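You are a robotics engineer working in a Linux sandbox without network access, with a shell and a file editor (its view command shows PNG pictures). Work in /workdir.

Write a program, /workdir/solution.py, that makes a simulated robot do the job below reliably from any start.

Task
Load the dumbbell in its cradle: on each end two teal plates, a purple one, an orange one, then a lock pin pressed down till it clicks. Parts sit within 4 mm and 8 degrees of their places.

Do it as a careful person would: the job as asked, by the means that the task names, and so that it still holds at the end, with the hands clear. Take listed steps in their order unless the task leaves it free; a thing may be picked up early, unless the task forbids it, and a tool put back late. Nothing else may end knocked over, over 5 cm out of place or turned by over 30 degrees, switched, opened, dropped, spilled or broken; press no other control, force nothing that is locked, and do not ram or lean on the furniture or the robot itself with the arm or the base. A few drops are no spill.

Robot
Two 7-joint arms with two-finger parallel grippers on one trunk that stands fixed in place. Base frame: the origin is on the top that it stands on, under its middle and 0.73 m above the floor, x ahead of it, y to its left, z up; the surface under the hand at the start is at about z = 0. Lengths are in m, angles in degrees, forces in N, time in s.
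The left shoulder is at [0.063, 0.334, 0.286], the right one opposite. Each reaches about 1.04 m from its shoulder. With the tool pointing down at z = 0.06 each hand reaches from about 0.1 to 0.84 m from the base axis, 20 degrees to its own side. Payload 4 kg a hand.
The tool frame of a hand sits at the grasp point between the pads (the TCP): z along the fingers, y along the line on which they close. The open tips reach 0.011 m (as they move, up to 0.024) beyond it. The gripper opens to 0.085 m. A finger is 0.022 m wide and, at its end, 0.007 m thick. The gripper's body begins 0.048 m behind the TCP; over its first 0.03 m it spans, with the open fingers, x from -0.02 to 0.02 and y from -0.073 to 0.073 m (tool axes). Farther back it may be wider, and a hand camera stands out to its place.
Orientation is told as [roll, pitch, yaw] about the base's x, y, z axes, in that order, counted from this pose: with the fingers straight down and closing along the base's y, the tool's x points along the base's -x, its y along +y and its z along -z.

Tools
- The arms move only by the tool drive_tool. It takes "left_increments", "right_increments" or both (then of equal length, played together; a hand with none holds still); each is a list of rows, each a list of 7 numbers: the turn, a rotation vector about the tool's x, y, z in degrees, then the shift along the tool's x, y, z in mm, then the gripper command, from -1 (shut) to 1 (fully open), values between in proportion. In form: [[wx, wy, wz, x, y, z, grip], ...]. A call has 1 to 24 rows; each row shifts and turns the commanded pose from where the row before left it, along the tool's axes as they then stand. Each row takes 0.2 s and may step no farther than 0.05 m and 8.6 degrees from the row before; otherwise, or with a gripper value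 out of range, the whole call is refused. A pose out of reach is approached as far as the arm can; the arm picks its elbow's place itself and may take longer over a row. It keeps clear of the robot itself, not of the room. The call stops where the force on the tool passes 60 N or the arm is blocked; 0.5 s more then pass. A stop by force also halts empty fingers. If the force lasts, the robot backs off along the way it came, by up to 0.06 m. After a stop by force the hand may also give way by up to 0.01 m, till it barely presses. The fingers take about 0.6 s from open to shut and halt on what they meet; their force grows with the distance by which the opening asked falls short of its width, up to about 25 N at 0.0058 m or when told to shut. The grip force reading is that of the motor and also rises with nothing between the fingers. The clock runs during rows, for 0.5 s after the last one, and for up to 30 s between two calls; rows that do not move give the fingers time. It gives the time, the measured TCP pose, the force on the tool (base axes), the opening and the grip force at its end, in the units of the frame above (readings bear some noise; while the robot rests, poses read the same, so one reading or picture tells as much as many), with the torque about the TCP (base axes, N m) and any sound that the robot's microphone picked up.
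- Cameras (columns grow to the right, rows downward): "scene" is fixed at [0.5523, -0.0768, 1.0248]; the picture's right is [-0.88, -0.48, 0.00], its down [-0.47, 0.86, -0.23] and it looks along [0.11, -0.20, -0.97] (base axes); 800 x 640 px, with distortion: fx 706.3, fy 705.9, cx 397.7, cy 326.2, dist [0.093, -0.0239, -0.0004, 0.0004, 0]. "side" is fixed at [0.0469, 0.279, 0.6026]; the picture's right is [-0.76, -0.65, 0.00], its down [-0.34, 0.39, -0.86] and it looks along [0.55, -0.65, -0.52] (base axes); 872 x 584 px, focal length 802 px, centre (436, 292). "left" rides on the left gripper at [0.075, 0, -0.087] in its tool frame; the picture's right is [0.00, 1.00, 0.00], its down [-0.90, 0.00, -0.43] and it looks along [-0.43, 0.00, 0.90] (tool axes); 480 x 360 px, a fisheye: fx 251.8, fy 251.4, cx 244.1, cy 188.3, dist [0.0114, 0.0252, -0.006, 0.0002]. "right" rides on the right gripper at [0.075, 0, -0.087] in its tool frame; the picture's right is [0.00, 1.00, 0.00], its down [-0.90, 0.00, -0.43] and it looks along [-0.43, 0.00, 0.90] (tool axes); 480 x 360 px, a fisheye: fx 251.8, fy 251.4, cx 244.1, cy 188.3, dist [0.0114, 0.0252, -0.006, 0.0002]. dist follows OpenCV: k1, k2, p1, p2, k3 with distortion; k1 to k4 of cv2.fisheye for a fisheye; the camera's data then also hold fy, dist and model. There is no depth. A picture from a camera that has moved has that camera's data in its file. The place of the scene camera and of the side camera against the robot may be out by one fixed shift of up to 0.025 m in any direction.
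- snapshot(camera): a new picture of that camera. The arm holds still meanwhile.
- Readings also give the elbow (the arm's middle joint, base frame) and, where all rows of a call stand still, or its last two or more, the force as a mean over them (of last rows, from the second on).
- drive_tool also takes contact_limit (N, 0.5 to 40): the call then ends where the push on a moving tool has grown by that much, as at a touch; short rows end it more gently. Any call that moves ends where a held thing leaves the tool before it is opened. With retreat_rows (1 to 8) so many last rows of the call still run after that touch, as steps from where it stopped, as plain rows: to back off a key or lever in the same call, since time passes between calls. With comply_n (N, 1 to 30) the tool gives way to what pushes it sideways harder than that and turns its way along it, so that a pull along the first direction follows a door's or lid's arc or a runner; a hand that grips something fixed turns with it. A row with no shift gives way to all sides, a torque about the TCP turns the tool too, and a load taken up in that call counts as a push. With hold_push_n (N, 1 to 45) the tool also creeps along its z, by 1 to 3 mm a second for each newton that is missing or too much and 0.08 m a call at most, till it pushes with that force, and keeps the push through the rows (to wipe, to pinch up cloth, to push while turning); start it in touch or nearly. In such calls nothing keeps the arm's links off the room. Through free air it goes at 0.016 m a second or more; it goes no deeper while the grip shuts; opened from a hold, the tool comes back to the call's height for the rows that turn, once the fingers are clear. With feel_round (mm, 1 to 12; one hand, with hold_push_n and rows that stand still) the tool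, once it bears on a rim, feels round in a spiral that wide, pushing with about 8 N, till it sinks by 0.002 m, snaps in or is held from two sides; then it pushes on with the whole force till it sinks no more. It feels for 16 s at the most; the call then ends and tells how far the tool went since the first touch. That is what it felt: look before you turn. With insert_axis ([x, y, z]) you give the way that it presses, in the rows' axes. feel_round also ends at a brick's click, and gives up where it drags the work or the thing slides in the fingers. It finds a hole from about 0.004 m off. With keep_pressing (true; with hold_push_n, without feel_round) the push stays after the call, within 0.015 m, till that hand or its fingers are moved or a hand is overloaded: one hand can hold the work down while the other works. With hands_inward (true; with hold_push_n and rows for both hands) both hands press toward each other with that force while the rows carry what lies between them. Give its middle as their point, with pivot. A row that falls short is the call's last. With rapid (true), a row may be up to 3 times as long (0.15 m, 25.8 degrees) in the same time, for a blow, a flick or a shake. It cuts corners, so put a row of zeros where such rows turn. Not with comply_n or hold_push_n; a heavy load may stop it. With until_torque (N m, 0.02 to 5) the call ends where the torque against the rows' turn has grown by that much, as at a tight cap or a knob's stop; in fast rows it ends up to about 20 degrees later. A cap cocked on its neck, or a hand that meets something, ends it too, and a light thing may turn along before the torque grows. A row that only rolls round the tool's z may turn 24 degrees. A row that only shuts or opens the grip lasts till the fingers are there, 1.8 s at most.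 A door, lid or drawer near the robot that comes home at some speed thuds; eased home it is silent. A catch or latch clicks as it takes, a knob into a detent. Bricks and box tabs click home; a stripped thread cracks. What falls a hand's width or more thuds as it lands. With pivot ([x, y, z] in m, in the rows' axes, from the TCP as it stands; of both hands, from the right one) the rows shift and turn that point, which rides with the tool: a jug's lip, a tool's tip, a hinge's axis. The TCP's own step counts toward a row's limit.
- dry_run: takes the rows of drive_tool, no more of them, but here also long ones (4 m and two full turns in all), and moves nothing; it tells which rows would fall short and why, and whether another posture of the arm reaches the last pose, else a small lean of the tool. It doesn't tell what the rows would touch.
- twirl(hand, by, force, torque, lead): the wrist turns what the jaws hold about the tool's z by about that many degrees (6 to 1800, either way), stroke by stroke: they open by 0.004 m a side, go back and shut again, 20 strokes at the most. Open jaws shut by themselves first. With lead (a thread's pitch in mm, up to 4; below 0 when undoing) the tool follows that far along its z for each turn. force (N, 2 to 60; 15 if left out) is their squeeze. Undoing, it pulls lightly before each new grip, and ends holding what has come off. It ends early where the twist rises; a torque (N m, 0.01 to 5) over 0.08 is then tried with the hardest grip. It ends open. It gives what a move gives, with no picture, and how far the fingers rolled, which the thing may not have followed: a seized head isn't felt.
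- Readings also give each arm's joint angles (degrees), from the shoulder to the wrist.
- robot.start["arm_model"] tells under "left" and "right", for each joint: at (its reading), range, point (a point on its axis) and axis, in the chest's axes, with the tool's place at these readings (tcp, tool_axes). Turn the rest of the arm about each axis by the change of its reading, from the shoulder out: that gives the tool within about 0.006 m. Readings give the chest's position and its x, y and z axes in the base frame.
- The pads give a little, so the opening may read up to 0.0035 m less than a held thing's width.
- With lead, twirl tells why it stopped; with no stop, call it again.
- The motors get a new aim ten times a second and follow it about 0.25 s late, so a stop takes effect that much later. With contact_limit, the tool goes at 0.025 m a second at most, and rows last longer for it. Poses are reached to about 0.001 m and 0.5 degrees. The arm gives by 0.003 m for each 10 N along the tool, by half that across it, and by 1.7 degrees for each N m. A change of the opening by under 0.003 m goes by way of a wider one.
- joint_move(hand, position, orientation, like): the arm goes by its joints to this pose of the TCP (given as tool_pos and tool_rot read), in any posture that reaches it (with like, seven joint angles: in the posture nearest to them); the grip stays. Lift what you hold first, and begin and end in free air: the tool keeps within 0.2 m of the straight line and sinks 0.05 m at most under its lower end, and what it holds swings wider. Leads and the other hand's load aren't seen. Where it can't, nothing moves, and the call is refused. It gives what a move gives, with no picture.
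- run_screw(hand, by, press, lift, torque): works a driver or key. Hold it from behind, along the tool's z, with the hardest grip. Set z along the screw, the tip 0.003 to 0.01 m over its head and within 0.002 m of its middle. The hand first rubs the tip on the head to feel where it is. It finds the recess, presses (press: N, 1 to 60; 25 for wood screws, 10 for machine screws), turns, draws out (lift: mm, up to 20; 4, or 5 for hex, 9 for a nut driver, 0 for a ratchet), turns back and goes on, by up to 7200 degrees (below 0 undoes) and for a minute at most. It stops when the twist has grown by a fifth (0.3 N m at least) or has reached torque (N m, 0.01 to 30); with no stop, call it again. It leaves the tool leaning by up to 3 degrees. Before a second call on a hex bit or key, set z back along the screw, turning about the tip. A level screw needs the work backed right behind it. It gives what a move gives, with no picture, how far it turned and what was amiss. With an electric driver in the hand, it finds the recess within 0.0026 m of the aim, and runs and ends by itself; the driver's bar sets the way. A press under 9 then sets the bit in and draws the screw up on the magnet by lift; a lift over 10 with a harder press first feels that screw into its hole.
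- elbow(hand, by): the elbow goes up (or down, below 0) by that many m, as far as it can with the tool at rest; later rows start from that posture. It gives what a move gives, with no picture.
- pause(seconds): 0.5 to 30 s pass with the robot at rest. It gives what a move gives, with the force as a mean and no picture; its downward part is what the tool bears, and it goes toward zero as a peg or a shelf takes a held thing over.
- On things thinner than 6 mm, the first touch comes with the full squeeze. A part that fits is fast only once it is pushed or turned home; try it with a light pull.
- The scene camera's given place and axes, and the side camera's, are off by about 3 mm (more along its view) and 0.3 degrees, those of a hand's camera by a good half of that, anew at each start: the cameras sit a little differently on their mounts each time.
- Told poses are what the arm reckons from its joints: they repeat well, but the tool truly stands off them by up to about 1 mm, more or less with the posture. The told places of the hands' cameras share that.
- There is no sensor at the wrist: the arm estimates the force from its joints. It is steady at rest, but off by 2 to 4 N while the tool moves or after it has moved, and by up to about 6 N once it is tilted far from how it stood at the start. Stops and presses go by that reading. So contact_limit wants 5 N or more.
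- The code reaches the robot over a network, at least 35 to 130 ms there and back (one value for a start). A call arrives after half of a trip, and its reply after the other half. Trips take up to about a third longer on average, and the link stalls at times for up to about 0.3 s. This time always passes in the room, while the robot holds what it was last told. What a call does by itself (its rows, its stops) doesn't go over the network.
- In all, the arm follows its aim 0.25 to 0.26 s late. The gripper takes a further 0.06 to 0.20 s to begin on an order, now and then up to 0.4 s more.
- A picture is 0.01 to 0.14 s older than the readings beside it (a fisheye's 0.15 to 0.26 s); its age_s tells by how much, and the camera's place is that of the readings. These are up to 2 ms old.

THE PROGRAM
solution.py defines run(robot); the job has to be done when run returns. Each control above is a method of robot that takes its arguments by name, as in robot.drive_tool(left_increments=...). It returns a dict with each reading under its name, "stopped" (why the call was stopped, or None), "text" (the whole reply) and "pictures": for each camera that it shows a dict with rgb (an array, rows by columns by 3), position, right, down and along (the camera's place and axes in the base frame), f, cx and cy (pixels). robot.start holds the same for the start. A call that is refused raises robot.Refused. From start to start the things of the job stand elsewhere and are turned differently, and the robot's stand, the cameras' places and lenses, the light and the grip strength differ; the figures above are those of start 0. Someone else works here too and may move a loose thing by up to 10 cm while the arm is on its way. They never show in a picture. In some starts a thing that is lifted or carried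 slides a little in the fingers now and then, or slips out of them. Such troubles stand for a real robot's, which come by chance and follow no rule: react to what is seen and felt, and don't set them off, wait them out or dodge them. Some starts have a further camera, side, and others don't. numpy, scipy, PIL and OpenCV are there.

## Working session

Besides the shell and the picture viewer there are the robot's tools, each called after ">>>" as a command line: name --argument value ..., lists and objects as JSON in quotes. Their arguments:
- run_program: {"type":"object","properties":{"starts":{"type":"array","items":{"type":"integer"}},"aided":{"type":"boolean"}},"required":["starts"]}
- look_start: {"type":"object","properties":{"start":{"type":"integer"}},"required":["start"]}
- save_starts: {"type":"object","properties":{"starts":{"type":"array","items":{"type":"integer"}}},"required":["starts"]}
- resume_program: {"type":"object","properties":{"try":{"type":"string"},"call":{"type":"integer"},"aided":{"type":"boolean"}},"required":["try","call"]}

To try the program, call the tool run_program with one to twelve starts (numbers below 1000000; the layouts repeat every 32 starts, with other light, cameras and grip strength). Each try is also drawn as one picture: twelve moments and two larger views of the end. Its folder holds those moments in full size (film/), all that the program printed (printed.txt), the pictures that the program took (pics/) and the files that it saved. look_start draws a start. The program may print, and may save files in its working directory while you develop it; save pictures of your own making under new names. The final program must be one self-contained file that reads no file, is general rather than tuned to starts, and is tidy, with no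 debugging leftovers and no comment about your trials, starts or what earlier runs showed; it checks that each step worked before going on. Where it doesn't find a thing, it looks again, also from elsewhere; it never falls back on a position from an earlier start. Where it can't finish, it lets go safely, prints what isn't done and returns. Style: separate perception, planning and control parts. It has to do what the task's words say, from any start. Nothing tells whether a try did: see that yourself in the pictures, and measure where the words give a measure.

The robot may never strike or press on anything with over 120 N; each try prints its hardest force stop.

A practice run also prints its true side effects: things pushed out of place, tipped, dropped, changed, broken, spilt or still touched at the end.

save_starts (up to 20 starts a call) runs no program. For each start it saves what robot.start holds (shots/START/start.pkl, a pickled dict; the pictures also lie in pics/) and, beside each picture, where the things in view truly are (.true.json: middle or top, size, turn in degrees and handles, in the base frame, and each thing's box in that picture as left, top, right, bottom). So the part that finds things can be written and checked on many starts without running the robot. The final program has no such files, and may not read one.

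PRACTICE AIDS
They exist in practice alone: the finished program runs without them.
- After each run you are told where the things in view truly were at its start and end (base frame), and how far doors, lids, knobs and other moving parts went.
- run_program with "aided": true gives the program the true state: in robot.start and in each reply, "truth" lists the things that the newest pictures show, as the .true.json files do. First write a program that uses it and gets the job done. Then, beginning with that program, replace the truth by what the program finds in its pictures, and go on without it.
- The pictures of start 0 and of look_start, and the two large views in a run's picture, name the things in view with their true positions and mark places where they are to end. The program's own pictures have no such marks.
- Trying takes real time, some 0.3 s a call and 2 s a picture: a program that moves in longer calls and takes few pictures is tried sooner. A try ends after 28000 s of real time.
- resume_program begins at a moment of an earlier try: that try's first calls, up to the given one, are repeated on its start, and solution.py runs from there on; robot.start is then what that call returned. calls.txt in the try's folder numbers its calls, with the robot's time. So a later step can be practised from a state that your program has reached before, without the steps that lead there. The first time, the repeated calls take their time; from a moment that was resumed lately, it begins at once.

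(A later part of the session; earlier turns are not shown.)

>>> run_program --starts '[145,146,149,159,158,160,139,131,136,138,157,150]' --aided true

```text
start 145: the program ran to its end; ended at 711 s after 394 calls; force stops 0; side effects: none; picture: runs/022_start145/film.png
truly, at the start (base frame, m): dumbbell bar middle [0.545, -0.269, 0.025], turned -95.0 degrees; large weight plate middle [0.301, -0.233, 0.054], turned -94.0 degrees; large weight plate middle [0.391, -0.24, 0.054], turned -94.0 degrees; medium weight plate middle [0.346, -0.236, 0.044], turned -94.0 degrees; small weight plate middle [0.257, -0.229, 0.037], turned -94.0 degrees; large weight plate middle [0.707, -0.241, 0.054], turned -72.0 degrees; large weight plate middle [0.835, -0.199, 0.054], turned -72.0 degrees; medium weight plate middle [0.75, -0.227, 0.044], turned -72.0 degrees; small weight plate middle [0.792, -0.213, 0.037], turned -72.0 degrees; lock pin middle [0.392, -0.341, 0.021], turned -137.0 degrees; lock pin middle [0.621, -0.391, 0.021], turned -129.0 degrees; dumbbell leaflet middle [0.531, -0.644, 0.133], turned 179.0 degrees; bar rest middle [0.538, -0.305, 0.019], turned -179.0 degrees; plate rack middle [0.346, -0.236, 0.019], turned 176.0 degrees; plate rack middle [0.75, -0.227, 0.019], turned -162.0 degrees
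truly, at the end (base frame, m): dumbbell bar middle [0.538, -0.415, 0.059], turned 180.0 degrees; large weight plate middle [0.467, -0.415, 0.058], turned -90.0 degrees; large weight plate middle [0.478, -0.415, 0.058], turned -90.0 degrees; medium weight plate middle [0.456, -0.415, 0.058], turned -90.0 degrees; small weight plate middle [0.447, -0.415, 0.058], turned -90.0 degrees; large weight plate middle [0.598, -0.415, 0.058], turned -90.0 degrees; large weight plate middle [0.61, -0.415, 0.058], turned -90.0 degrees; medium weight plate middle [0.62, -0.415, 0.058], turned -90.0 degrees; small weight plate middle [0.629, -0.415, 0.058], turned -90.0 degrees; lock pin middle [0.433, -0.415, 0.064], turned 140.0 degrees; lock pin middle [0.644, -0.415, 0.064], turned -102.0 degrees; plate rack middle [0.346, -0.236, 0.019], turned 176.0 degrees; bar rest middle [0.538, -0.305, 0.019], turned -179.0 degrees
The dumbbell is loaded and locked.
real 1072 s, cpu 46 s

start 146: the program ran to its end; ended at 597 s after 343 calls; force stops 0; side effects: none; picture: runs/022_start146/film.png
truly, at the start (base frame, m): dumbbell bar middle [0.531, -0.395, 0.029], turned -83.0 degrees; large weight plate middle [0.28, -0.277, 0.054], turned -75.0 degrees; large weight plate middle [0.367, -0.253, 0.054], turned -75.0 degrees; medium weight plate middle [0.323, -0.265, 0.044], turned -75.0 degrees; small weight plate middle [0.236, -0.289, 0.037], turned -75.0 degrees; large weight plate middle [0.682, -0.227, 0.054], turned -92.0 degrees; large weight plate middle [0.817, -0.232, 0.054], turned -92.0 degrees; medium weight plate middle [0.727, -0.228, 0.044], turned -92.0 degrees; small weight plate middle [0.772, -0.23, 0.037], turned -92.0 degrees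; lock pin middle [0.458, -0.272, 0.021], turned -136.0 degrees; lock pin middle [0.71, -0.361, 0.021], turned 82.0 degrees; dumbbell leaflet middle [0.432, -0.688, 0.133], turned 180.0 degrees; bar rest middle [0.54, -0.305, 0.019], turned 180.0 degrees; plate rack middle [0.323, -0.265, 0.019], turned -165.0 degrees
truly, at the end (base frame, m): dumbbell bar middle [0.538, -0.415, 0.059], turned -180.0 degrees; large weight plate middle [0.467, -0.415, 0.058], turned 90.0 degrees; large weight plate middle [0.479, -0.415, 0.058], turned -90.0 degrees; medium weight plate middle [0.456, -0.415, 0.058], turned -90.0 degrees; small weight plate middle [0.447, -0.415, 0.058], turned 90.0 degrees; large weight plate middle [0.598, -0.415, 0.058], turned -90.0 degrees; large weight plate middle [0.61, -0.415, 0.058], turned -90.0 degrees; medium weight plate middle [0.62, -0.415, 0.058], turned -90.0 degrees; small weight plate middle [0.629, -0.415, 0.058], turned -90.0 degrees; lock pin middle [0.644, -0.415, 0.064], turned 149.0 degrees; lock pin middle [0.433, -0.415, 0.064], turned 8.0 degrees; plate rack middle [0.323, -0.265, 0.019], turned -164.0 degrees; bar rest middle [0.539, -0.305, 0.019], turned -179.0 degrees; dumbbell leaflet middle [0.432, -0.688, 0.133], turned 180.0 degrees
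The dumbbell is loaded and locked.
real 899 s, cpu 40 s

start 149: the program ran to its end; ended at 616 s after 351 calls; force stops 0; side effects: none; picture: runs/022_start149/film.png
truly, at the start (base frame, m): dumbbell bar middle [0.513, -0.37, 0.032], turned -179.0 degrees; large weight plate middle [0.315, -0.27, 0.054], turned -92.0 degrees; large weight plate middle [0.405, -0.274, 0.054], turned -92.0 degrees; medium weight plate middle [0.36, -0.272, 0.044], turned -92.0 degrees; small weight plate middle [0.27, -0.269, 0.037], turned -92.0 degrees; large weight plate middle [0.682, -0.261, 0.054], turned -93.0 degrees; large weight plate middle [0.817, -0.268, 0.054], turned -93.0 degrees; medium weight plate middle [0.727, -0.263, 0.044], turned -93.0 degrees; small weight plate middle [0.772, -0.266, 0.037], turned -93.0 degrees; lock pin middle [0.436, -0.234, 0.021], turned 13.0 degrees; lock pin middle [0.678, -0.413, 0.021], turned -71.0 degrees; dumbbell leaflet middle [0.428, -0.686, 0.133], turned -178.0 degrees; bar rest middle [0.513, -0.37, 0.019], turned -179.0 degrees; plate rack middle [0.36, -0.272, 0.019], turned 178.0 degrees
truly, at the end (base frame, m): dumbbell bar middle [0.54, -0.465, 0.059], turned 180.0 degrees; large weight plate middle [0.469, -0.465, 0.058], turned -90.0 degrees; large weight plate middle [0.48, -0.465, 0.058], turned -90.0 degrees; medium weight plate middle [0.458, -0.465, 0.058], turned -90.0 degrees; small weight plate middle [0.449, -0.465, 0.058], turned -90.0 degrees; large weight plate middle [0.6, -0.465, 0.058], turned -90.0 degrees; large weight plate middle [0.611, -0.465, 0.058], turned -90.0 degrees; medium weight plate middle [0.622, -0.465, 0.058], turned -90.0 degrees; small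 weight plate middle [0.631, -0.465, 0.058], turned -90.0 degrees; lock pin middle [0.435, -0.465, 0.065], turned -62.0 degrees; lock pin middle [0.646, -0.465, 0.064], turned -147.0 degrees; plate rack middle [0.359, -0.272, 0.019], turned 178.0 degrees; bar rest middle [0.513, -0.37, 0.019], turned -179.0 degrees; dumbbell leaflet middle [0.428, -0.686, 0.133], turned -178.0 degrees
The dumbbell is loaded and locked.
real 922 s, cpu 38 s

start 159: the program ran to its end; ended at 763 s after 440 calls; force stops 0; side effects: none; picture: runs/022_start159/film.png
truly, at the start (base frame, m): dumbbell bar middle [0.64, -0.405, 0.032], turned 180.0 degrees; large weight plate middle [0.381, -0.332, 0.054], turned -92.0 degrees; large weight plate middle [0.471, -0.336, 0.054], turned -92.0 degrees; medium weight plate middle [0.426, -0.334, 0.044], turned -92.0 degrees; small weight plate middle [0.336, -0.331, 0.037], turned -92.0 degrees; large weight plate middle [0.699, -0.288, 0.054], turned -89.0 degrees; large weight plate middle [0.834, -0.287, 0.054], turned -89.0 degrees; medium weight plate middle [0.744, -0.288, 0.044], turned -89.0 degrees; small weight plate middle [0.789, -0.288, 0.037], turned -89.0 degrees; lock pin middle [0.523, -0.271, 0.021], turned 92.0 degrees; lock pin middle [0.748, -0.45, 0.009], turned -144.0 degrees; dumbbell leaflet middle [0.574, -0.745, 0.133], turned -162.0 degrees; plate rack middle [0.426, -0.334, 0.019], turned 178.0 degrees; bar rest middle [0.64, -0.405, 0.019], turned 180.0 degrees
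truly, at the end (base frame, m): dumbbell bar middle [0.639, -0.515, 0.059], turned 180.0 degrees; large weight plate middle [0.568, -0.515, 0.058], turned -90.0 degrees; large weight plate middle [0.58, -0.515, 0.058], turned -90.0 degrees; medium weight plate middle [0.557, -0.515, 0.058], turned -90.0 degrees; small weight plate middle [0.548, -0.515, 0.058], turned -90.0 degrees; large weight plate middle [0.699, -0.515, 0.058], turned -90.0 degrees; large weight plate middle [0.711, -0.515, 0.058], turned -90.0 degrees; medium weight plate middle [0.721, -0.515, 0.058], turned -90.0 degrees; small weight plate middle [0.73, -0.515, 0.058], turned -90.0 degrees; lock pin middle [0.534, -0.515, 0.065], turned 31.0 degrees; lock pin middle [0.745, -0.515, 0.064], turned -77.0 degrees; plate rack middle [0.425, -0.335, 0.019], turned 178.0 degrees
Setback: the orange plate is not in the fingers as it should be.
Setback: the fingers did not close on the pin.
The dumbbell is loaded and locked.
real 1106 s, cpu 55 s

start 158: the program ran to its end; ended at 640 s after 367 calls; force stops 0; side effects: none; picture: runs/022_start158/film.png
truly, at the start (base frame, m): dumbbell bar middle [0.514, -0.317, 0.032], turned -176.0 degrees; large weight plate middle [0.289, -0.214, 0.054], turned -85.0 degrees; large weight plate middle [0.379, -0.206, 0.054], turned -85.0 degrees; medium weight plate middle [0.334, -0.21, 0.044], turned -85.0 degrees; small weight plate middle [0.244, -0.218, 0.037], turned -85.0 degrees; large weight plate middle [0.705, -0.225, 0.054], turned -95.0 degrees; large weight plate middle [0.839, -0.237, 0.054], turned -95.0 degrees; medium weight plate middle [0.75, -0.229, 0.044], turned -95.0 degrees; small weight plate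 middle [0.794, -0.233, 0.037], turned -95.0 degrees; lock pin middle [0.451, -0.237, 0.021], turned 2.0 degrees; lock pin middle [0.612, -0.406, 0.021], turned -178.0 degrees; dumbbell leaflet middle [0.464, -0.624, 0.133], turned 178.0 degrees; bar rest middle [0.514, -0.317, 0.019], turned -176.0 degrees; plate rack middle [0.334, -0.21, 0.019], turned -175.0 degrees; plate rack middle [0.75, -0.229, 0.019], turned 175.0 degrees
truly, at the end (base frame, m): dumbbell bar middle [0.539, -0.415, 0.059], turned 180.0 degrees; large weight plate middle [0.468, -0.415, 0.058], turned -90.0 degrees; large weight plate middle [0.479, -0.415, 0.058], turned -90.0 degrees; medium weight plate middle [0.457, -0.415, 0.058], turned -90.0 degrees; small weight plate middle [0.448, -0.415, 0.058], turned -90.0 degrees; large weight plate middle [0.599, -0.415, 0.058], turned -90.0 degrees; large weight plate middle [0.611, -0.415, 0.058], turned -89.0 degrees; medium weight plate middle [0.622, -0.415, 0.058], turned -89.0 degrees; small weight plate middle [0.631, -0.415, 0.058], turned -89.0 degrees; lock pin middle [0.434, -0.415, 0.064], turned -73.0 degrees; lock pin middle [0.645, -0.415, 0.064], turned -88.0 degrees; plate rack middle [0.334, -0.21, 0.019], turned -175.0 degrees; bar rest middle [0.514, -0.317, 0.019], turned -176.0 degrees; dumbbell leaflet middle [0.464, -0.624, 0.133], turned 178.0 degrees
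The dumbbell is loaded and locked.
real 960 s, cpu 40 s

start 160: the program ran to its end; ended at 779 s after 452 calls; force stops 0; side effects: none; picture: runs/022_start160/film.png
truly, at the start (base frame, m): dumbbell bar middle [0.557, -0.306, 0.032], turned 178.0 degrees; large weight plate middle [0.317, -0.225, 0.054], turned -88.0 degrees; large weight plate middle [0.407, -0.222, 0.054], turned -88.0 degrees; medium weight plate middle [0.362, -0.224, 0.044], turned -88.0 degrees; small weight plate middle [0.272, -0.227, 0.037], turned -88.0 degrees; large weight plate middle [0.69, -0.207, 0.054], turned -94.0 degrees; large weight plate middle [0.825, -0.216, 0.054], turned -94.0 degrees; medium weight plate middle [0.735, -0.21, 0.044], turned -94.0 degrees; small weight plate middle [0.78, -0.213, 0.037], turned -94.0 degrees; lock pin middle [0.47, -0.407, 0.021], turned -102.0 degrees; lock pin middle [0.62, -0.384, 0.021], turned -18.0 degrees; dumbbell leaflet middle [0.463, -0.589, 0.133], turned 169.0 degrees; bar rest middle [0.557, -0.306, 0.019], turned 178.0 degrees; plate rack middle [0.362, -0.224, 0.019], turned -178.0 degrees
truly, at the end (base frame, m): dumbbell bar middle [0.54, -0.415, 0.059], turned 180.0 degrees; large weight plate middle [0.469, -0.415, 0.058], turned -90.0 degrees; large weight plate middle [0.48, -0.415, 0.058], turned -90.0 degrees; medium weight plate middle [0.458, -0.415, 0.058], turned -90.0 degrees; small weight plate middle [0.449, -0.415, 0.058], turned -90.0 degrees; large weight plate middle [0.6, -0.415, 0.058], turned -90.0 degrees; large weight plate middle [0.611, -0.415, 0.058], turned -90.0 degrees; medium weight plate middle [0.622, -0.415, 0.058], turned -90.0 degrees; small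 weight plate middle [0.631, -0.415, 0.058], turned -90.0 degrees; lock pin middle [0.645, -0.415, 0.064], turned -170.0 degrees; lock pin middle [0.434, -0.415, 0.064], turned -50.0 degrees; plate rack middle [0.362, -0.224, 0.019], turned -178.0 degrees; dumbbell leaflet middle [0.463, -0.589, 0.133], turned 169.0 degrees; bar rest middle [0.556, -0.307, 0.019], turned 178.0 degrees
Setback: the teal plate lies too badly for this grip.
The dumbbell is loaded and locked.
real 1131 s, cpu 49 s

start 139: the program ran to its end; ended at 981 s after 524 calls; force stops 0; side effects: none; picture: runs/022_start139/film.png
truly, at the start (base frame, m): dumbbell bar middle [0.574, -0.353, 0.032], turned 177.0 degrees; large weight plate middle [0.328, -0.251, 0.054], turned -99.0 degrees; large weight plate middle [0.417, -0.266, 0.054], turned -99.0 degrees; medium weight plate middle [0.373, -0.259, 0.044], turned -99.0 degrees; small weight plate middle [0.284, -0.244, 0.037], turned -99.0 degrees; large weight plate middle [0.713, -0.249, 0.054], turned -95.0 degrees; large weight plate middle [0.848, -0.262, 0.054], turned -95.0 degrees; medium weight plate middle [0.758, -0.253, 0.044], turned -95.0 degrees; small weight plate middle [0.803, -0.257, 0.037], turned -95.0 degrees; lock pin middle [0.528, -0.258, 0.021], turned 99.0 degrees; lock pin middle [0.722, -0.426, 0.021], turned 75.0 degrees; dumbbell leaflet middle [0.53, -0.741, 0.133], turned -173.0 degrees; bar rest middle [0.574, -0.353, 0.019], turned 177.0 degrees; plate rack middle [0.373, -0.259, 0.019], turned 171.0 degrees
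truly, at the end (base frame, m): dumbbell bar middle [0.589, -0.465, 0.059], turned 180.0 degrees; large weight plate middle [0.518, -0.465, 0.058], turned -90.0 degrees; large weight plate middle [0.529, -0.465, 0.058], turned -90.0 degrees; medium weight plate middle [0.507, -0.465, 0.058], turned -90.0 degrees; small weight plate middle [0.498, -0.465, 0.058], turned -90.0 degrees; large weight plate middle [0.649, -0.465, 0.058], turned -90.0 degrees; large weight plate middle [0.66, -0.465, 0.058], turned 90.0 degrees; medium weight plate middle [0.671, -0.465, 0.058], turned -90.0 degrees; small weight plate middle [0.68, -0.465, 0.058], turned -90.0 degrees; lock pin middle [0.484, -0.465, 0.065], turned 8.0 degrees; lock pin middle [0.695, -0.465, 0.064], turned 76.0 degrees; plate rack middle [0.373, -0.259, 0.019], turned 171.0 degrees; bar rest middle [0.574, -0.353, 0.019], turned 177.0 degrees
Setback: the right arm was stopped: stopped in row 15 (right hand): the held thing left the tool; the commanded pose is now the measured one.
Setback: the right arm was stopped: stopped in row 4 (right hand): the held thing left the tool; the commanded pose is now the measured one.
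Setback: the teal plate is not where it should be.
The dumbbell is loaded and locked.
real 1843 s, cpu 580 s

start 131: the program ran to its end; ended at 653 s after 365 calls; force stops 0; side effects: none; picture: runs/022_start131/film.png
truly, at the start (base frame, m): dumbbell bar middle [0.547, -0.33, 0.02], turned -176.0 degrees; large weight plate middle [0.275, -0.265, 0.054], turned -94.0 degrees; large weight plate middle [0.365, -0.271, 0.054], turned -94.0 degrees; medium weight plate middle [0.32, -0.268, 0.044], turned -94.0 degrees; small weight plate middle [0.23, -0.262, 0.037], turned -94.0 degrees; large weight plate middle [0.695, -0.253, 0.054], turned -82.0 degrees; large weight plate middle [0.829, -0.234, 0.054], turned -82.0 degrees; medium weight plate middle [0.739, -0.246, 0.044], turned -82.0 degrees; small weight plate middle [0.784, -0.24, 0.037], turned -82.0 degrees; lock pin middle [0.476, -0.214, 0.021], turned -107.0 degrees; lock pin middle [0.705, -0.334, 0.021], turned 54.0 degrees; dumbbell leaflet middle [0.419, -0.63, 0.133], turned -175.0 degrees; plate rack middle [0.32, -0.268, 0.019], turned 176.0 degrees; bar rest middle [0.537, -0.282, 0.019], turned -178.0 degrees
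truly, at the end (base frame, m): dumbbell bar middle [0.54, -0.415, 0.059], turned 180.0 degrees; large weight plate middle [0.468, -0.415, 0.058], turned -90.0 degrees; large weight plate middle [0.48, -0.415, 0.058], turned -90.0 degrees; medium weight plate middle [0.458, -0.415, 0.058], turned -90.0 degrees; small weight plate middle [0.449, -0.415, 0.058], turned -90.0 degrees; large weight plate middle [0.599, -0.415, 0.058], turned -90.0 degrees; large weight plate middle [0.611, -0.415, 0.058], turned -90.0 degrees; medium weight plate middle [0.622, -0.415, 0.058], turned -90.0 degrees; small weight plate middle [0.631, -0.415, 0.058], turned -90.0 degrees; lock pin middle [0.645, -0.415, 0.064], turned 178.0 degrees; lock pin middle [0.434, -0.415, 0.064], turned -21.0 degrees; plate rack middle [0.32, -0.268, 0.019], turned 176.0 degrees; dumbbell leaflet middle [0.419, -0.63, 0.133], turned -175.0 degrees; bar rest middle [0.537, -0.282, 0.019], turned -178.0 degrees
The dumbbell is loaded and locked.
real 990 s, cpu 44 s

start 136: the program ran to its end; ended at 722 s after 425 calls; force stops 0; side effects: none; picture: runs/022_start136/film.png
truly, at the start (base frame, m): dumbbell bar middle [0.64, -0.305, 0.032], turned -180.0 degrees; large weight plate middle [0.438, -0.193, 0.054], turned -90.0 degrees; large weight plate middle [0.528, -0.193, 0.054], turned -90.0 degrees; medium weight plate middle [0.483, -0.193, 0.044], turned -90.0 degrees; small weight plate middle [0.393, -0.193, 0.037], turned -90.0 degrees; large weight plate middle [0.718, -0.219, 0.054], turned -93.0 degrees; large weight plate middle [0.853, -0.227, 0.054], turned -93.0 degrees; medium weight plate middle [0.763, -0.222, 0.044], turned -93.0 degrees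; small weight plate middle [0.808, -0.224, 0.037], turned -93.0 degrees; lock pin middle [0.531, -0.361, 0.021], turned -98.0 degrees; lock pin middle [0.64, -0.25, 0.021], turned -1.0 degrees; dumbbell leaflet middle [0.581, -0.619, 0.133], turned 163.0 degrees; bar rest middle [0.64, -0.305, 0.019], turned -180.0 degrees; plate rack middle [0.483, -0.193, 0.019], turned 180.0 degrees
truly, at the end (base frame, m): dumbbell bar middle [0.639, -0.415, 0.059], turned -180.0 degrees; large weight plate middle [0.568, -0.415, 0.058], turned -90.0 degrees; large weight plate middle [0.579, -0.415, 0.058], turned -90.0 degrees; medium weight plate middle [0.557, -0.415, 0.058], turned -90.0 degrees; small weight plate middle [0.548, -0.415, 0.058], turned -90.0 degrees; large weight plate middle [0.699, -0.415, 0.058], turned -90.0 degrees; large weight plate middle [0.71, -0.415, 0.058], turned 90.0 degrees; medium weight plate middle [0.721, -0.415, 0.058], turned -90.0 degrees; small weight plate middle [0.73, -0.415, 0.058], turned -90.0 degrees; lock pin middle [0.745, -0.415, 0.064], turned 144.0 degrees; lock pin middle [0.534, -0.415, 0.064], turned -77.0 degrees; plate rack middle [0.483, -0.193, 0.019], turned -180.0 degrees
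Setback: the right arm was stopped: stopped in row 12 (right hand): the held thing left the tool; the commanded pose is now the measured one.
Setback: the right arm fell short by 11 mm and 0 degrees.
Setback: the right arm fell short by 12 mm and 0 degrees.
The dumbbell is loaded and locked.
real 1102 s, cpu 51 s

start 138: the program ran to its end; ended at 840 s after 464 calls; force stops 0; side effects: none; picture: runs/022_start138/film.png
truly, at the start (base frame, m): dumbbell bar middle [0.538, -0.314, 0.032], turned 178.0 degrees; large weight plate middle [0.331, -0.207, 0.054], turned -91.0 degrees; large weight plate middle [0.421, -0.209, 0.054], turned -91.0 degrees; medium weight plate middle [0.376, -0.208, 0.044], turned -91.0 degrees; small weight plate middle [0.286, -0.207, 0.037], turned -91.0 degrees; large weight plate middle [0.695, -0.239, 0.054], turned -90.0 degrees; large weight plate middle [0.83, -0.238, 0.054], turned -90.0 degrees; medium weight plate middle [0.74, -0.239, 0.044], turned -90.0 degrees; small weight plate middle [0.785, -0.239, 0.037], turned -90.0 degrees; lock pin middle [0.439, -0.378, 0.021], turned 112.0 degrees; lock pin middle [0.724, -0.166, 0.021], turned 71.0 degrees; dumbbell leaflet middle [0.492, -0.655, 0.133], turned 173.0 degrees; bar rest middle [0.538, -0.314, 0.019], turned 178.0 degrees; plate rack middle [0.376, -0.208, 0.019], turned 179.0 degrees
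truly, at the end (base frame, m): dumbbell bar middle [0.541, -0.415, 0.059], turned 180.0 degrees; large weight plate middle [0.469, -0.415, 0.058], turned -90.0 degrees; large weight plate middle [0.481, -0.415, 0.058], turned -90.0 degrees; medium weight plate middle [0.459, -0.415, 0.058], turned -90.0 degrees; small weight plate middle [0.45, -0.415, 0.058], turned -90.0 degrees; large weight plate middle [0.6, -0.415, 0.058], turned -90.0 degrees; large weight plate middle [0.612, -0.415, 0.058], turned -90.0 degrees; medium weight plate middle [0.622, -0.415, 0.058], turned -90.0 degrees; small weight plate middle [0.632, -0.415, 0.058], turned -90.0 degrees; lock pin middle [0.646, -0.415, 0.064], turned 105.0 degrees; lock pin middle [0.435, -0.415, 0.064], turned -4.0 degrees; plate rack middle [0.376, -0.208, 0.019], turned 179.0 degrees; bar rest middle [0.538, -0.315, 0.019], turned 178.0 degrees; dumbbell leaflet middle [0.492, -0.655, 0.133], turned 173.0 degrees
Setback: the pin would not go into its place.
The dumbbell is loaded and locked.
real 1178 s, cpu 48 s

start 157: the program ran to its end; ended at 595 s after 342 calls; force stops 0; side effects: none; picture: runs/022_start157/film.png
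truly, at the start (base frame, m): dumbbell bar middle [0.54, -0.305, 0.032], turned 180.0 degrees; large weight plate middle [0.271, -0.212, 0.054], turned -90.0 degrees; large weight plate middle [0.361, -0.212, 0.054], turned -90.0 degrees; medium weight plate middle [0.316, -0.212, 0.044], turned -90.0 degrees; small weight plate middle [0.226, -0.212, 0.037], turned -90.0 degrees; large weight plate middle [0.667, -0.213, 0.054], turned -96.0 degrees; large weight plate middle [0.801, -0.226, 0.054], turned -96.0 degrees; medium weight plate middle [0.712, -0.217, 0.044], turned -96.0 degrees; small weight plate middle [0.756, -0.221, 0.037], turned -96.0 degrees; lock pin middle [0.377, -0.305, 0.021], turned -109.0 degrees; lock pin middle [0.651, -0.362, 0.021], turned 131.0 degrees; dumbbell leaflet middle [0.492, -0.644, 0.133], turned -173.0 degrees; bar rest middle [0.54, -0.305, 0.019], turned 180.0 degrees; plate rack middle [0.316, -0.212, 0.019], turned 180.0 degrees
truly, at the end (base frame, m): dumbbell bar middle [0.538, -0.415, 0.059], turned 180.0 degrees; large weight plate middle [0.467, -0.415, 0.058], turned -90.0 degrees; large weight plate middle [0.479, -0.415, 0.058], turned -90.0 degrees; medium weight plate middle [0.456, -0.415, 0.058], turned -90.0 degrees; small weight plate middle [0.447, -0.415, 0.058], turned -90.0 degrees; large weight plate middle [0.598, -0.415, 0.058], turned -90.0 degrees; large weight plate middle [0.61, -0.415, 0.058], turned -90.0 degrees; medium weight plate middle [0.62, -0.415, 0.058], turned -90.0 degrees; small weight plate middle [0.63, -0.415, 0.058], turned -90.0 degrees; lock pin middle [0.433, -0.415, 0.064], turned -153.0 degrees; lock pin middle [0.644, -0.415, 0.064], turned 26.0 degrees; plate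 rack middle [0.316, -0.213, 0.019], turned 180.0 degrees; bar rest middle [0.539, -0.306, 0.019], turned 180.0 degrees; dumbbell leaflet middle [0.492, -0.644, 0.133], turned -173.0 degrees
The dumbbell is loaded and locked.
real 898 s, cpu 38 s

start 150: the program ran to its end; ended at 783 s after 444 calls; force stops 0; side effects: none; picture: runs/022_start150/film.png
truly, at the start (base frame, m): dumbbell bar middle [0.581, -0.309, 0.032], turned 177.0 degrees; large weight plate middle [0.299, -0.221, 0.054], turned -85.0 degrees; large weight plate middle [0.389, -0.213, 0.054], turned -85.0 degrees; medium weight plate middle [0.344, -0.217, 0.044], turned -85.0 degrees; small weight plate middle [0.255, -0.225, 0.037], turned -85.0 degrees; large weight plate middle [0.674, -0.219, 0.054], turned -91.0 degrees; large weight plate middle [0.809, -0.221, 0.054], turned -91.0 degrees; medium weight plate middle [0.719, -0.22, 0.044], turned -91.0 degrees; small weight plate middle [0.764, -0.221, 0.037], turned -91.0 degrees; lock pin middle [0.391, -0.323, 0.021], turned 144.0 degrees; lock pin middle [0.749, -0.284, 0.021], turned 19.0 degrees; dumbbell leaflet middle [0.483, -0.659, 0.133], turned 168.0 degrees; bar rest middle [0.581, -0.309, 0.019], turned 177.0 degrees; plate rack middle [0.344, -0.217, 0.019], turned -175.0 degrees
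truly, at the end (base frame, m): dumbbell bar middle [0.541, -0.415, 0.059], turned 180.0 degrees; large weight plate middle [0.47, -0.415, 0.058], turned -90.0 degrees; large weight plate middle [0.482, -0.415, 0.058], turned -90.0 degrees; medium weight plate middle [0.459, -0.415, 0.058], turned -90.0 degrees; small weight plate middle [0.45, -0.415, 0.058], turned 90.0 degrees; large weight plate middle [0.601, -0.415, 0.058], turned -90.0 degrees; large weight plate middle [0.613, -0.415, 0.058], turned -90.0 degrees; medium weight plate middle [0.623, -0.415, 0.058], turned -90.0 degrees; small weight plate middle [0.632, -0.415, 0.058], turned -90.0 degrees; lock pin middle [0.436, -0.415, 0.064], turned 100.0 degrees; lock pin middle [0.647, -0.415, 0.064], turned 34.0 degrees; plate rack middle [0.344, -0.217, 0.019], turned -175.0 degrees; dumbbell leaflet middle [0.483, -0.659, 0.133], turned 168.0 degrees; bar rest middle [0.581, -0.309, 0.019], turned 177.0 degrees
Setback: the right arm was stopped: stopped in row 18 (right hand): the held thing left the tool; the commanded pose is now the measured one.
Setback: the right arm was stopped: stopped in row 17 (right hand): the held thing left the tool; the commanded pose is now the measured one.
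Setback: the right arm was stopped: stopped in row 1 (right hand): the held thing left the tool; the commanded pose is now the measured one.
The dumbbell is loaded and locked.
real 1164 s, cpu 57 s
```

```bash
cd /workdir; cp -r src v/src_run022; for s in 159 160 139 136 138 150; do echo == $s; grep -n "STEP\|>>" runs/022_start$s/log.txt | grep -B1 -A2 ">> Setback" | cut -c1-150; done
```

```text
== 159
347:STEP Transfer orange [750.7, -293.5, 37.5] -> bar y269 l0|y269 l20 short 23 cost 0.0 cpu 35
359:>> Setback: the orange plate is not in the fingers as it should be.
404:STEP Transfer orange [439.0, -434.8, 27.5] -> bar y272 l0|y269 l20 short 22 cost 0.0 cpu 39
430:STEP Stroke orange [751.3, -515.8, 58.0]  cpu 41
--
494:STEP Transfer pin [738.4, -441.5, 9.0] -> rack y132 l40|y267 l42 short 5 cost 2.3 cpu 43
504:>> Setback: the fingers did not close on the pin.
539:STEP Transfer pin [765.1, -380.9, 9.3] -> bench y259 l0|y135 l15 short 2 cost 2.0 cpu 49
561:STEP Transfer pin [819.6, -395.7, 9.0] -> rack y226 l30|y268 l60 short 14 cost 0.0 cpu 50
== 160
234:STEP Transfer teal [824.5, -219.4, 54.3] -> bar y266 l30|y270 l0 short 22 cost 2.5 cpu 30
241:>> Setback: the teal plate lies too badly for this grip.
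280:STEP Haul rack [734.5, -210.8, -0.0]  cpu 34
294:STEP Transfer teal [808.2, -217.4, 54.3] -> bar y267 l21|y270 l0 short 21 cost 2.5 cpu 34
== 139
96:STEP Transfer teal [417.1, -266.6, 55.0] -> bar y261 l0|y270 l0 short 19 cost 0.0 cpu 26
110:>> Setback: the right arm was stopped: stopped in row 15 (right hand): the held thing left the tool; the commanded pose is now the measured one.
151:STEP Haul teal [460.2, -421.6, 12.8]  cpu 539
201:STEP Transfer teal [432.7, -426.1, 5.7] -> bench y60 l45|y234 l47 short 0 cost 13.0 cpu 548
211:>> Setback: the right arm was stopped: stopped in row 4 (right hand): the held thing left the tool; the commanded pose is now the measured one.
251:STEP Transfer teal [433.9, -424.5, 5.8] -> bench y195 l45|y257 l52 short 0 cost 13.0 cpu 553
274:>> Setback: the teal plate is not where it should be.
317:STEP Transfer teal [415.4, -425.7, 45.1] -> bar y180 l10|y270 l1 short 19 cost 0.0 cpu 560
341:STEP Stroke teal [514.6, -465.9, 58.0]  cpu 560
== 136
235:STEP Transfer teal [809.8, -215.9, 54.7] -> bar y265 l21|y270 l11 short 24 cost 2.5 cpu 33
250:>> Setback: the right arm was stopped: stopped in row 12 (right hand): the held thing left the tool; the commanded pose is now the measured one.
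289:STEP Transfer teal [794.0, -407.9, 46.1] -> bar y264 l5|y270 l11 short 22 cost 6.5 cpu 39
313:STEP Stroke teal [736.6, -416.5, 58.0]  cpu 39
--
599:STEP Stroke pin [745.9, -416.2, 81.8]  cpu 49
616:>> Setback: the right arm fell short by 11 mm and 0 degrees.
619:>> Setback: the right arm fell short by 12 mm and 0 degrees.
657:>> The dumbbell is loaded and locked.
658:>> real 1102 s, cpu 51 s
== 138
452:STEP Transfer pin [339.8, -313.6, 9.0] -> rack y180 l30|y284 l60 short 14 cost 0.0 cpu 35
518:>> Setback: the pin would not go into its place.
564:STEP Transfer pin [340.4, -314.1, 8.9] -> rack y181 l30|y285 l60 short 14 cost 0.0 cpu 41
590:STEP Stroke pin [435.1, -415.5, 84.1]  cpu 43
== 150
148:STEP Transfer teal [300.1, -220.8, 54.8] -> bar y276 l20|y270 l0 short 21 cost 0.0 cpu 27
163:>> Setback: the right arm was stopped: stopped in row 18 (right hand): the held thing left the tool; the commanded pose is now the measured one.
205:STEP Transfer teal [331.7, -493.1, 43.7] -> bar y92 l0|y270 l7 short 21 cost 0.0 cpu 32
231:STEP Stroke teal [447.5, -414.5, 58.0]  cpu 33
--
358:STEP Transfer orange [254.8, -224.3, 37.6] -> bar y276 l30|y270 l0 short 20 cost 0.0 cpu 37
372:>> Setback: the right arm was stopped: stopped in row 17 (right hand): the held thing left the tool; the commanded pose is now the measured one.
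409:STEP Transfer orange [250.4, -345.7, 4.1] -> bench y150 l45|y103 l52 short 0 cost 13.0 cpu 43
424:>> Setback: the right arm was stopped: stopped in row 1 (right hand): the held thing left the tool; the commanded pose is now the measured one.
460:STEP Transfer orange [274.6, -385.9, 4.1] -> bench y135 l45|y257 l52 short 0 cost 13.0 cpu 49
483:STEP Transfer orange [280.1, -334.4, 27.6] -> bar y180 l30|y270 l5 short 20 cost 0.0 cpu 50
```

```bash
cd /workdir; echo 159; sed -n 494,506p runs/022_start159/log.txt | cut -c1-220; echo 136;  sed -n 599,622p runs/022_start136/log.txt | cut -c1-260; echo 138; sed -n 452,530p runs/022_start138/log.txt | grep -v "drive [0-9]* *t\|elbow" | cut -c1-200
```

```text
159
STEP Transfer pin [738.4, -441.5, 9.0] -> rack y132 l40|y267 l42 short 5 cost 2.3 cpu 43
  [322] drive 11  t 568.2 [701.7, -400.0, 100.9] [-0.3, 39.9, 131.6] F [0.9, -0.4, -1.4] gap 26.9 0.1 q [33, 52, 41, 93, 5, 20, -64] 
  [323] elbow 0 {'hand': 'right', 'by': 0.2} t 571.0 [701.7, -399.8, 100.7] [-0.2, 39.9, 131.8] F [2.6, -2.7, -1.2] gap 26.9 0.0 q [13, 47, 8, 92, 60, 32, -107] 
  [324] drive 4  t 572.3 [701.2, -399.7, 82.2] [-0.1, 39.9, 131.8] F [1.8, -2.4, -1.4] gap 26.9 0.1 q [14, 49, 9, 92, 61, 30, -109] 
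  [325] shot 71 right
    confirm pin True a0.86/45 moved [-0.0, -0.5, -0.0] 0.3deg err [-1.1, -1.7, -1.8] tilt 91
  [326] drive 15 {'contact_limit': 10} t 576.0 [731.8, -434.3, 28.2] [0.1, 40.4, 131.4] F [1.3, -0.3, -2.1] gap 26.9 0.0 q [11, 57, 11, 86, 64, 26, -112] 
    feel short -1.1
  [327] drive 1  t 577.1 [731.8, -434.3, 28.1] [0.1, 40.4, 131.4] F [1.1, -0.5, -2.5] gap 0.0 19.9 q [11, 57, 10, 86, 64, 26, -112] 
  [328] drive 1  t 578.2 [731.8, -434.2, 28.1] [0.1, 40.4, 131.4] F [0.9, -0.5, -2.3] gap 26.9 0.0 q [11, 57, 10, 86, 64, 26, -112] 
>> Setback: the fingers did not close on the pin.
  [329] drive 1  t 579.2 [731.2, -433.3, 28.8] [0.1, 40.4, 131.4] F [2.2, 0.6, -2.0] gap 33.7 0.0 q [11, 57, 11, 86, 64, 26, -112] 
  [330] drive 7  t 581.1 [705.9, -405.0, 74.0] [0.1, 40.4, 131.4] F [1.5, -2.1, -2.4] gap 34.0 0.1 q [14, 50, 9, 92, 62, 30, -111] 
136
STEP Stroke pin [745.9, -416.2, 81.8]  cpu 49
  [386] drive 1  t 659.7 [750.3, -404.4, 187.5] [8.2, -0.1, 179.6] F [-0.6, 0.6, -0.5] gap 0.0 25.6 q [0, 64, 19, 22, -9, 94, 7] 
  [387] drive 2  t 660.7 [750.5, -390.9, 188.7] [15.9, 0.1, 179.8] F [0.7, -0.3, -0.7] gap 0.0 25.7 q [6, 64, 22, 25, -4, 92, 4] 
  [388] drive 4  t 662.0 [750.4, -390.5, 188.0] [15.8, 0.1, 179.9] F [0.2, 0.5, -0.8] gap 0.0 25.9 q [6, 64, 22, 25, -4, 92, 4] 
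  [389] drive 15 {'contact_limit': 10} t 665.6 [750.2, -409.7, 120.4] [15.8, 0.0, 179.9] F [-0.6, -1.0, 0.5] gap 0.0 25.8 q [6, 65, 22, 35, -4, 81, 4] 
    feel short -0.9
  [390] drive 6 {'contact_limit': 35} t 667.3 [750.6, -409.8, 109.8] [15.9, 0.1, 179.8] F [-1.9, -0.8, 7.0] gap 0.0 25.7 q [6, 65, 22, 36, -4, 79, 4] 
    feel short 4.5
  [391] drive 1 {'contact_limit': 35} t 668.0 [750.9, -409.8, 109.7] [15.9, 0.1, 179.8] F [-3.2, -0.2, 10.6] gap 0.0 26.2 q [6, 65, 22, 36, -4, 79, 4] 
    feel short 7.4
  [392] drive 1 {'contact_limit': 35} t 668.8 [751.3, -409.9, 109.5] [16.0, 0.1, 179.8] F [-4.7, 0.2, 14.5] gap 0.0 25.9 q [6, 66, 22, 36, -4, 79, 4] 
    feel short 10.2
  [393] drive 1 {'contact_limit': 35} t 669.5 [751.3, -410.0, 109.3] [16.0, 0.2, 179.8] F [-5.6, 1.0, 18.4] gap 0.0 26.3 q [6, 65, 22, 36, -4, 79, 4] 
    feel short 13.0
  [394] drive 1 {'contact_limit': 35} t 670.3 [751.4, -410.0, 109.2] [16.0, 0.3, 179.8] F [-6.8, 1.4, 22.1] gap 0.0 26.3 q [6, 65, 22, 36, -4, 79, 4] 
    feel short 15.9
  [395] drive 1  t 671.0 [751.1, -409.8, 109.3] [16.0, 0.2, 179.8] F [-4.0, 0.8, 16.4] gap 0.0 24.8 q [6, 65, 22, 36, -4, 79, 4] 
>> Setback: the right arm fell short by 11 mm and 0 degrees.
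  [396] drive 1  t 672.7 [751.3, -410.2, 110.9] [16.1, 0.2, 179.8] F [-0.7, 0.1, 3.7] gap 7.6 0.0 q [6, 65, 22, 36, -4, 79, 4] 
  [397] drive 8  t 674.9 [750.4, -393.2, 154.7] [16.0, 0.0, 179.8] F [0.5, 0.0, -0.1] gap 8.0 0.0 q [7, 64, 22, 30, -3, 86, 3] 
>> Setback: the right arm fell short by 12 mm and 0 degrees.
  [398] drive 1  t 675.8 [750.4, -393.2, 154.6] [16.0, 0.0, 179.8] F [0.5, 0.0, 0.4] gap 14.7 0.1 q [7, 64, 22, 30, -3, 86, 3] 
  [399] drive 7  t 677.8 [750.2, -376.8, 212.3] [15.7, 0.8, 179.9] F [-0.1, 1.1, -0.2] gap 14.7 0.0 q [7, 63, 21, 22, -3, 95, 3] 
  [400] drive 4  t 679.1 [750.9, -377.3, 330.1] [15.3, 9.9, 179.9] F [-0.6, -0.6, -2.1] gap 14.7 0.1 q [7, 54, 21, 20, -3, 97, 3] 
138
STEP Transfer pin [339.8, -313.6, 9.0] -> rack y180 l30|y284 l60 short 14 cost 0.0 cpu 35
  [299] shot 67 right
    confirm pin True a0.98/44 moved [-0.2, -0.2, -0.0] 0.0deg err [-0.4, -0.7, -0.0] tilt 91
  [300] drive 15 {'contact_limit': 10} t 545.6 [341.9, -313.2, 28.7] [-0.2, -30.2, 179.8] F [3.2, -1.0, 0.3] gap 33.3 0.0 q [6, 46, 6, 109, -6, 56, 4] 
    feel short -1.0
  [303] shot 68 right
    confirm pin True a0.97/43 moved [0.0, -0.7, 1.0] 0.6deg err [-0.5, -0.2, -0.8] tilt 92
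  [309] shot 69 right
    confirm pin True a0.66/38 moved [-0.0, 0.1, -2.0] 2.2deg err [-0.8, 1.2, -2.3] tilt 2
    confirm rack True a0.91/159 moved [-0.7, 0.7, -0.0] 0.4deg err [0.4, -0.6, -0.0] tilt 0
  [311] drive 23 {'contact_limit': 6} t 568.9 [629.5, -260.6, 74.4] [0.5, 58.0, -75.2] F [-1.4, 0.6, 1.5] gap 17.6 42.0 q [-21, 73, -13, 52, -36, 89, 130] stopped in row 16 (right hand): the force on 
    feel short 11.0
  [313] shot 70 right
    confirm pin True a0.70/43 moved [-0.1, 0.1, -2.7] 5.5deg err [-0.2, -0.6, -3.9] tilt 4
    confirm rack True a0.89/150 moved [-0.0, 0.0, -0.0] 0.1deg err [0.4, -0.5, -0.0] tilt 0
  [315] drive 21 {'contact_limit': 6} t 576.0 [629.1, -259.8, 71.9] [-0.1, 65.8, -75.9] F [1.2, 0.2, -0.1] gap 17.6 42.2 q [-23, 79, -15, 46, -39, 95, 130] stopped in row 16 (right hand): the force on
    feel short 8.5
  [317] shot 71 right
    confirm pin True a0.64/39 moved [-0.2, 0.1, -2.0] 0.1deg err [-0.4, 1.5, -2.5] tilt 4
    confirm rack True a0.85/143 moved [-0.1, 0.1, -0.0] 0.0deg err [0.2, -0.4, -0.0] tilt 0
  [319] drive 23 {'contact_limit': 6} t 583.0 [630.4, -263.2, 73.7] [-0.3, 60.0, -76.0] F [2.4, 0.6, 3.0] gap 17.6 41.6 q [-22, 75, -14, 50, -36, 91, 130] stopped in row 16 (right hand): the force on 
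    feel short 11.0
  [321] shot 72 right
    confirm pin True a0.70/40 moved [0.0, 0.0, -2.4] 4.9deg err [-0.2, 0.0, -3.2] tilt 1
    confirm rack True a0.83/143 moved [0.3, 0.3, -0.0] 0.1deg err [0.5, -0.2, -0.0] tilt 0
  [323] drive 21 {'contact_limit': 6} t 590.1 [629.2, -257.5, 72.2] [0.3, 64.8, -75.1] F [1.1, 0.8, 1.3] gap 17.6 42.4 q [-23, 78, -16, 47, -38, 94, 130] stopped in row 16 (right hand): the force on t
    feel short 9.0
  [325] shot 73 right
    confirm pin True a0.64/38 moved [-0.2, 0.1, -1.7] 1.6deg err [-0.7, 1.2, -2.8] tilt 3
    confirm rack True a0.84/137 moved [-0.5, -0.2, -0.0] 0.2deg err [0.1, -0.3, -0.0] tilt 0
  [327] drive 23 {'contact_limit': 6} t 596.9 [630.3, -265.3, 74.4] [-0.1, 58.6, -75.9] F [1.2, -0.6, 1.9] gap 17.6 42.2 q [-22, 74, -14, 50, -35, 90, 129] stopped in row 15 (right hand): the force on
    feel short 11.5
  [329] shot 74 right
    confirm pin True a0.67/36 moved [-0.1, 0.2, -2.8] 2.3deg err [-0.6, 2.0, -3.5] tilt 3
    confirm rack True a0.83/155 moved [0.5, -0.1, -0.0] 0.2deg err [0.5, -0.4, -0.0] tilt 0
  [331] drive 24 {'contact_limit': 6} t 604.3 [628.1, -262.0, 74.6] [0.1, 57.7, -75.3] F [-0.1, 0.1, -0.3] gap 17.6 41.8 q [-22, 73, -14, 52, -35, 89, 130] stopped in row 17 (right hand): the force on
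    feel short 11.4
  [333] shot 75 right
    confirm pin True a0.63/39 moved [-0.1, -0.0, -1.9] 2.5deg err [0.0, 1.9, -2.4] tilt 4
    confirm rack True a0.88/169 moved [0.1, -0.1, -0.0] 0.2deg err [0.6, -0.6, -0.0] tilt 0
  [335] drive 22 {'contact_limit': 6} t 611.4 [631.6, -260.9, 74.8] [0.1, 57.7, -75.8] F [0.0, 0.1, 1.3] gap 17.6 41.9 q [-22, 73, -15, 51, -35, 89, 129] stopped in row 16 (right hand): the force on t
    feel short 11.3
>> Setback: the pin would not go into its place.
  [341] shot 76 right
    confirm pin True a0.97/43 moved [0.0, -0.5, 0.6] 0.3deg err [-1.0, -0.4, -1.1] tilt 91
  [343] drive 10 {'contact_limit': 8} t 631.4 [342.2, -313.0, 28.5] [0.0, -30.4, 179.8] F [-0.2, 0.0, 6.3] gap 17.6 41.8 q [20, 48, 27, 109, -21, 60, 20] 
    feel short 2.5
  [346] shot 77 right
```

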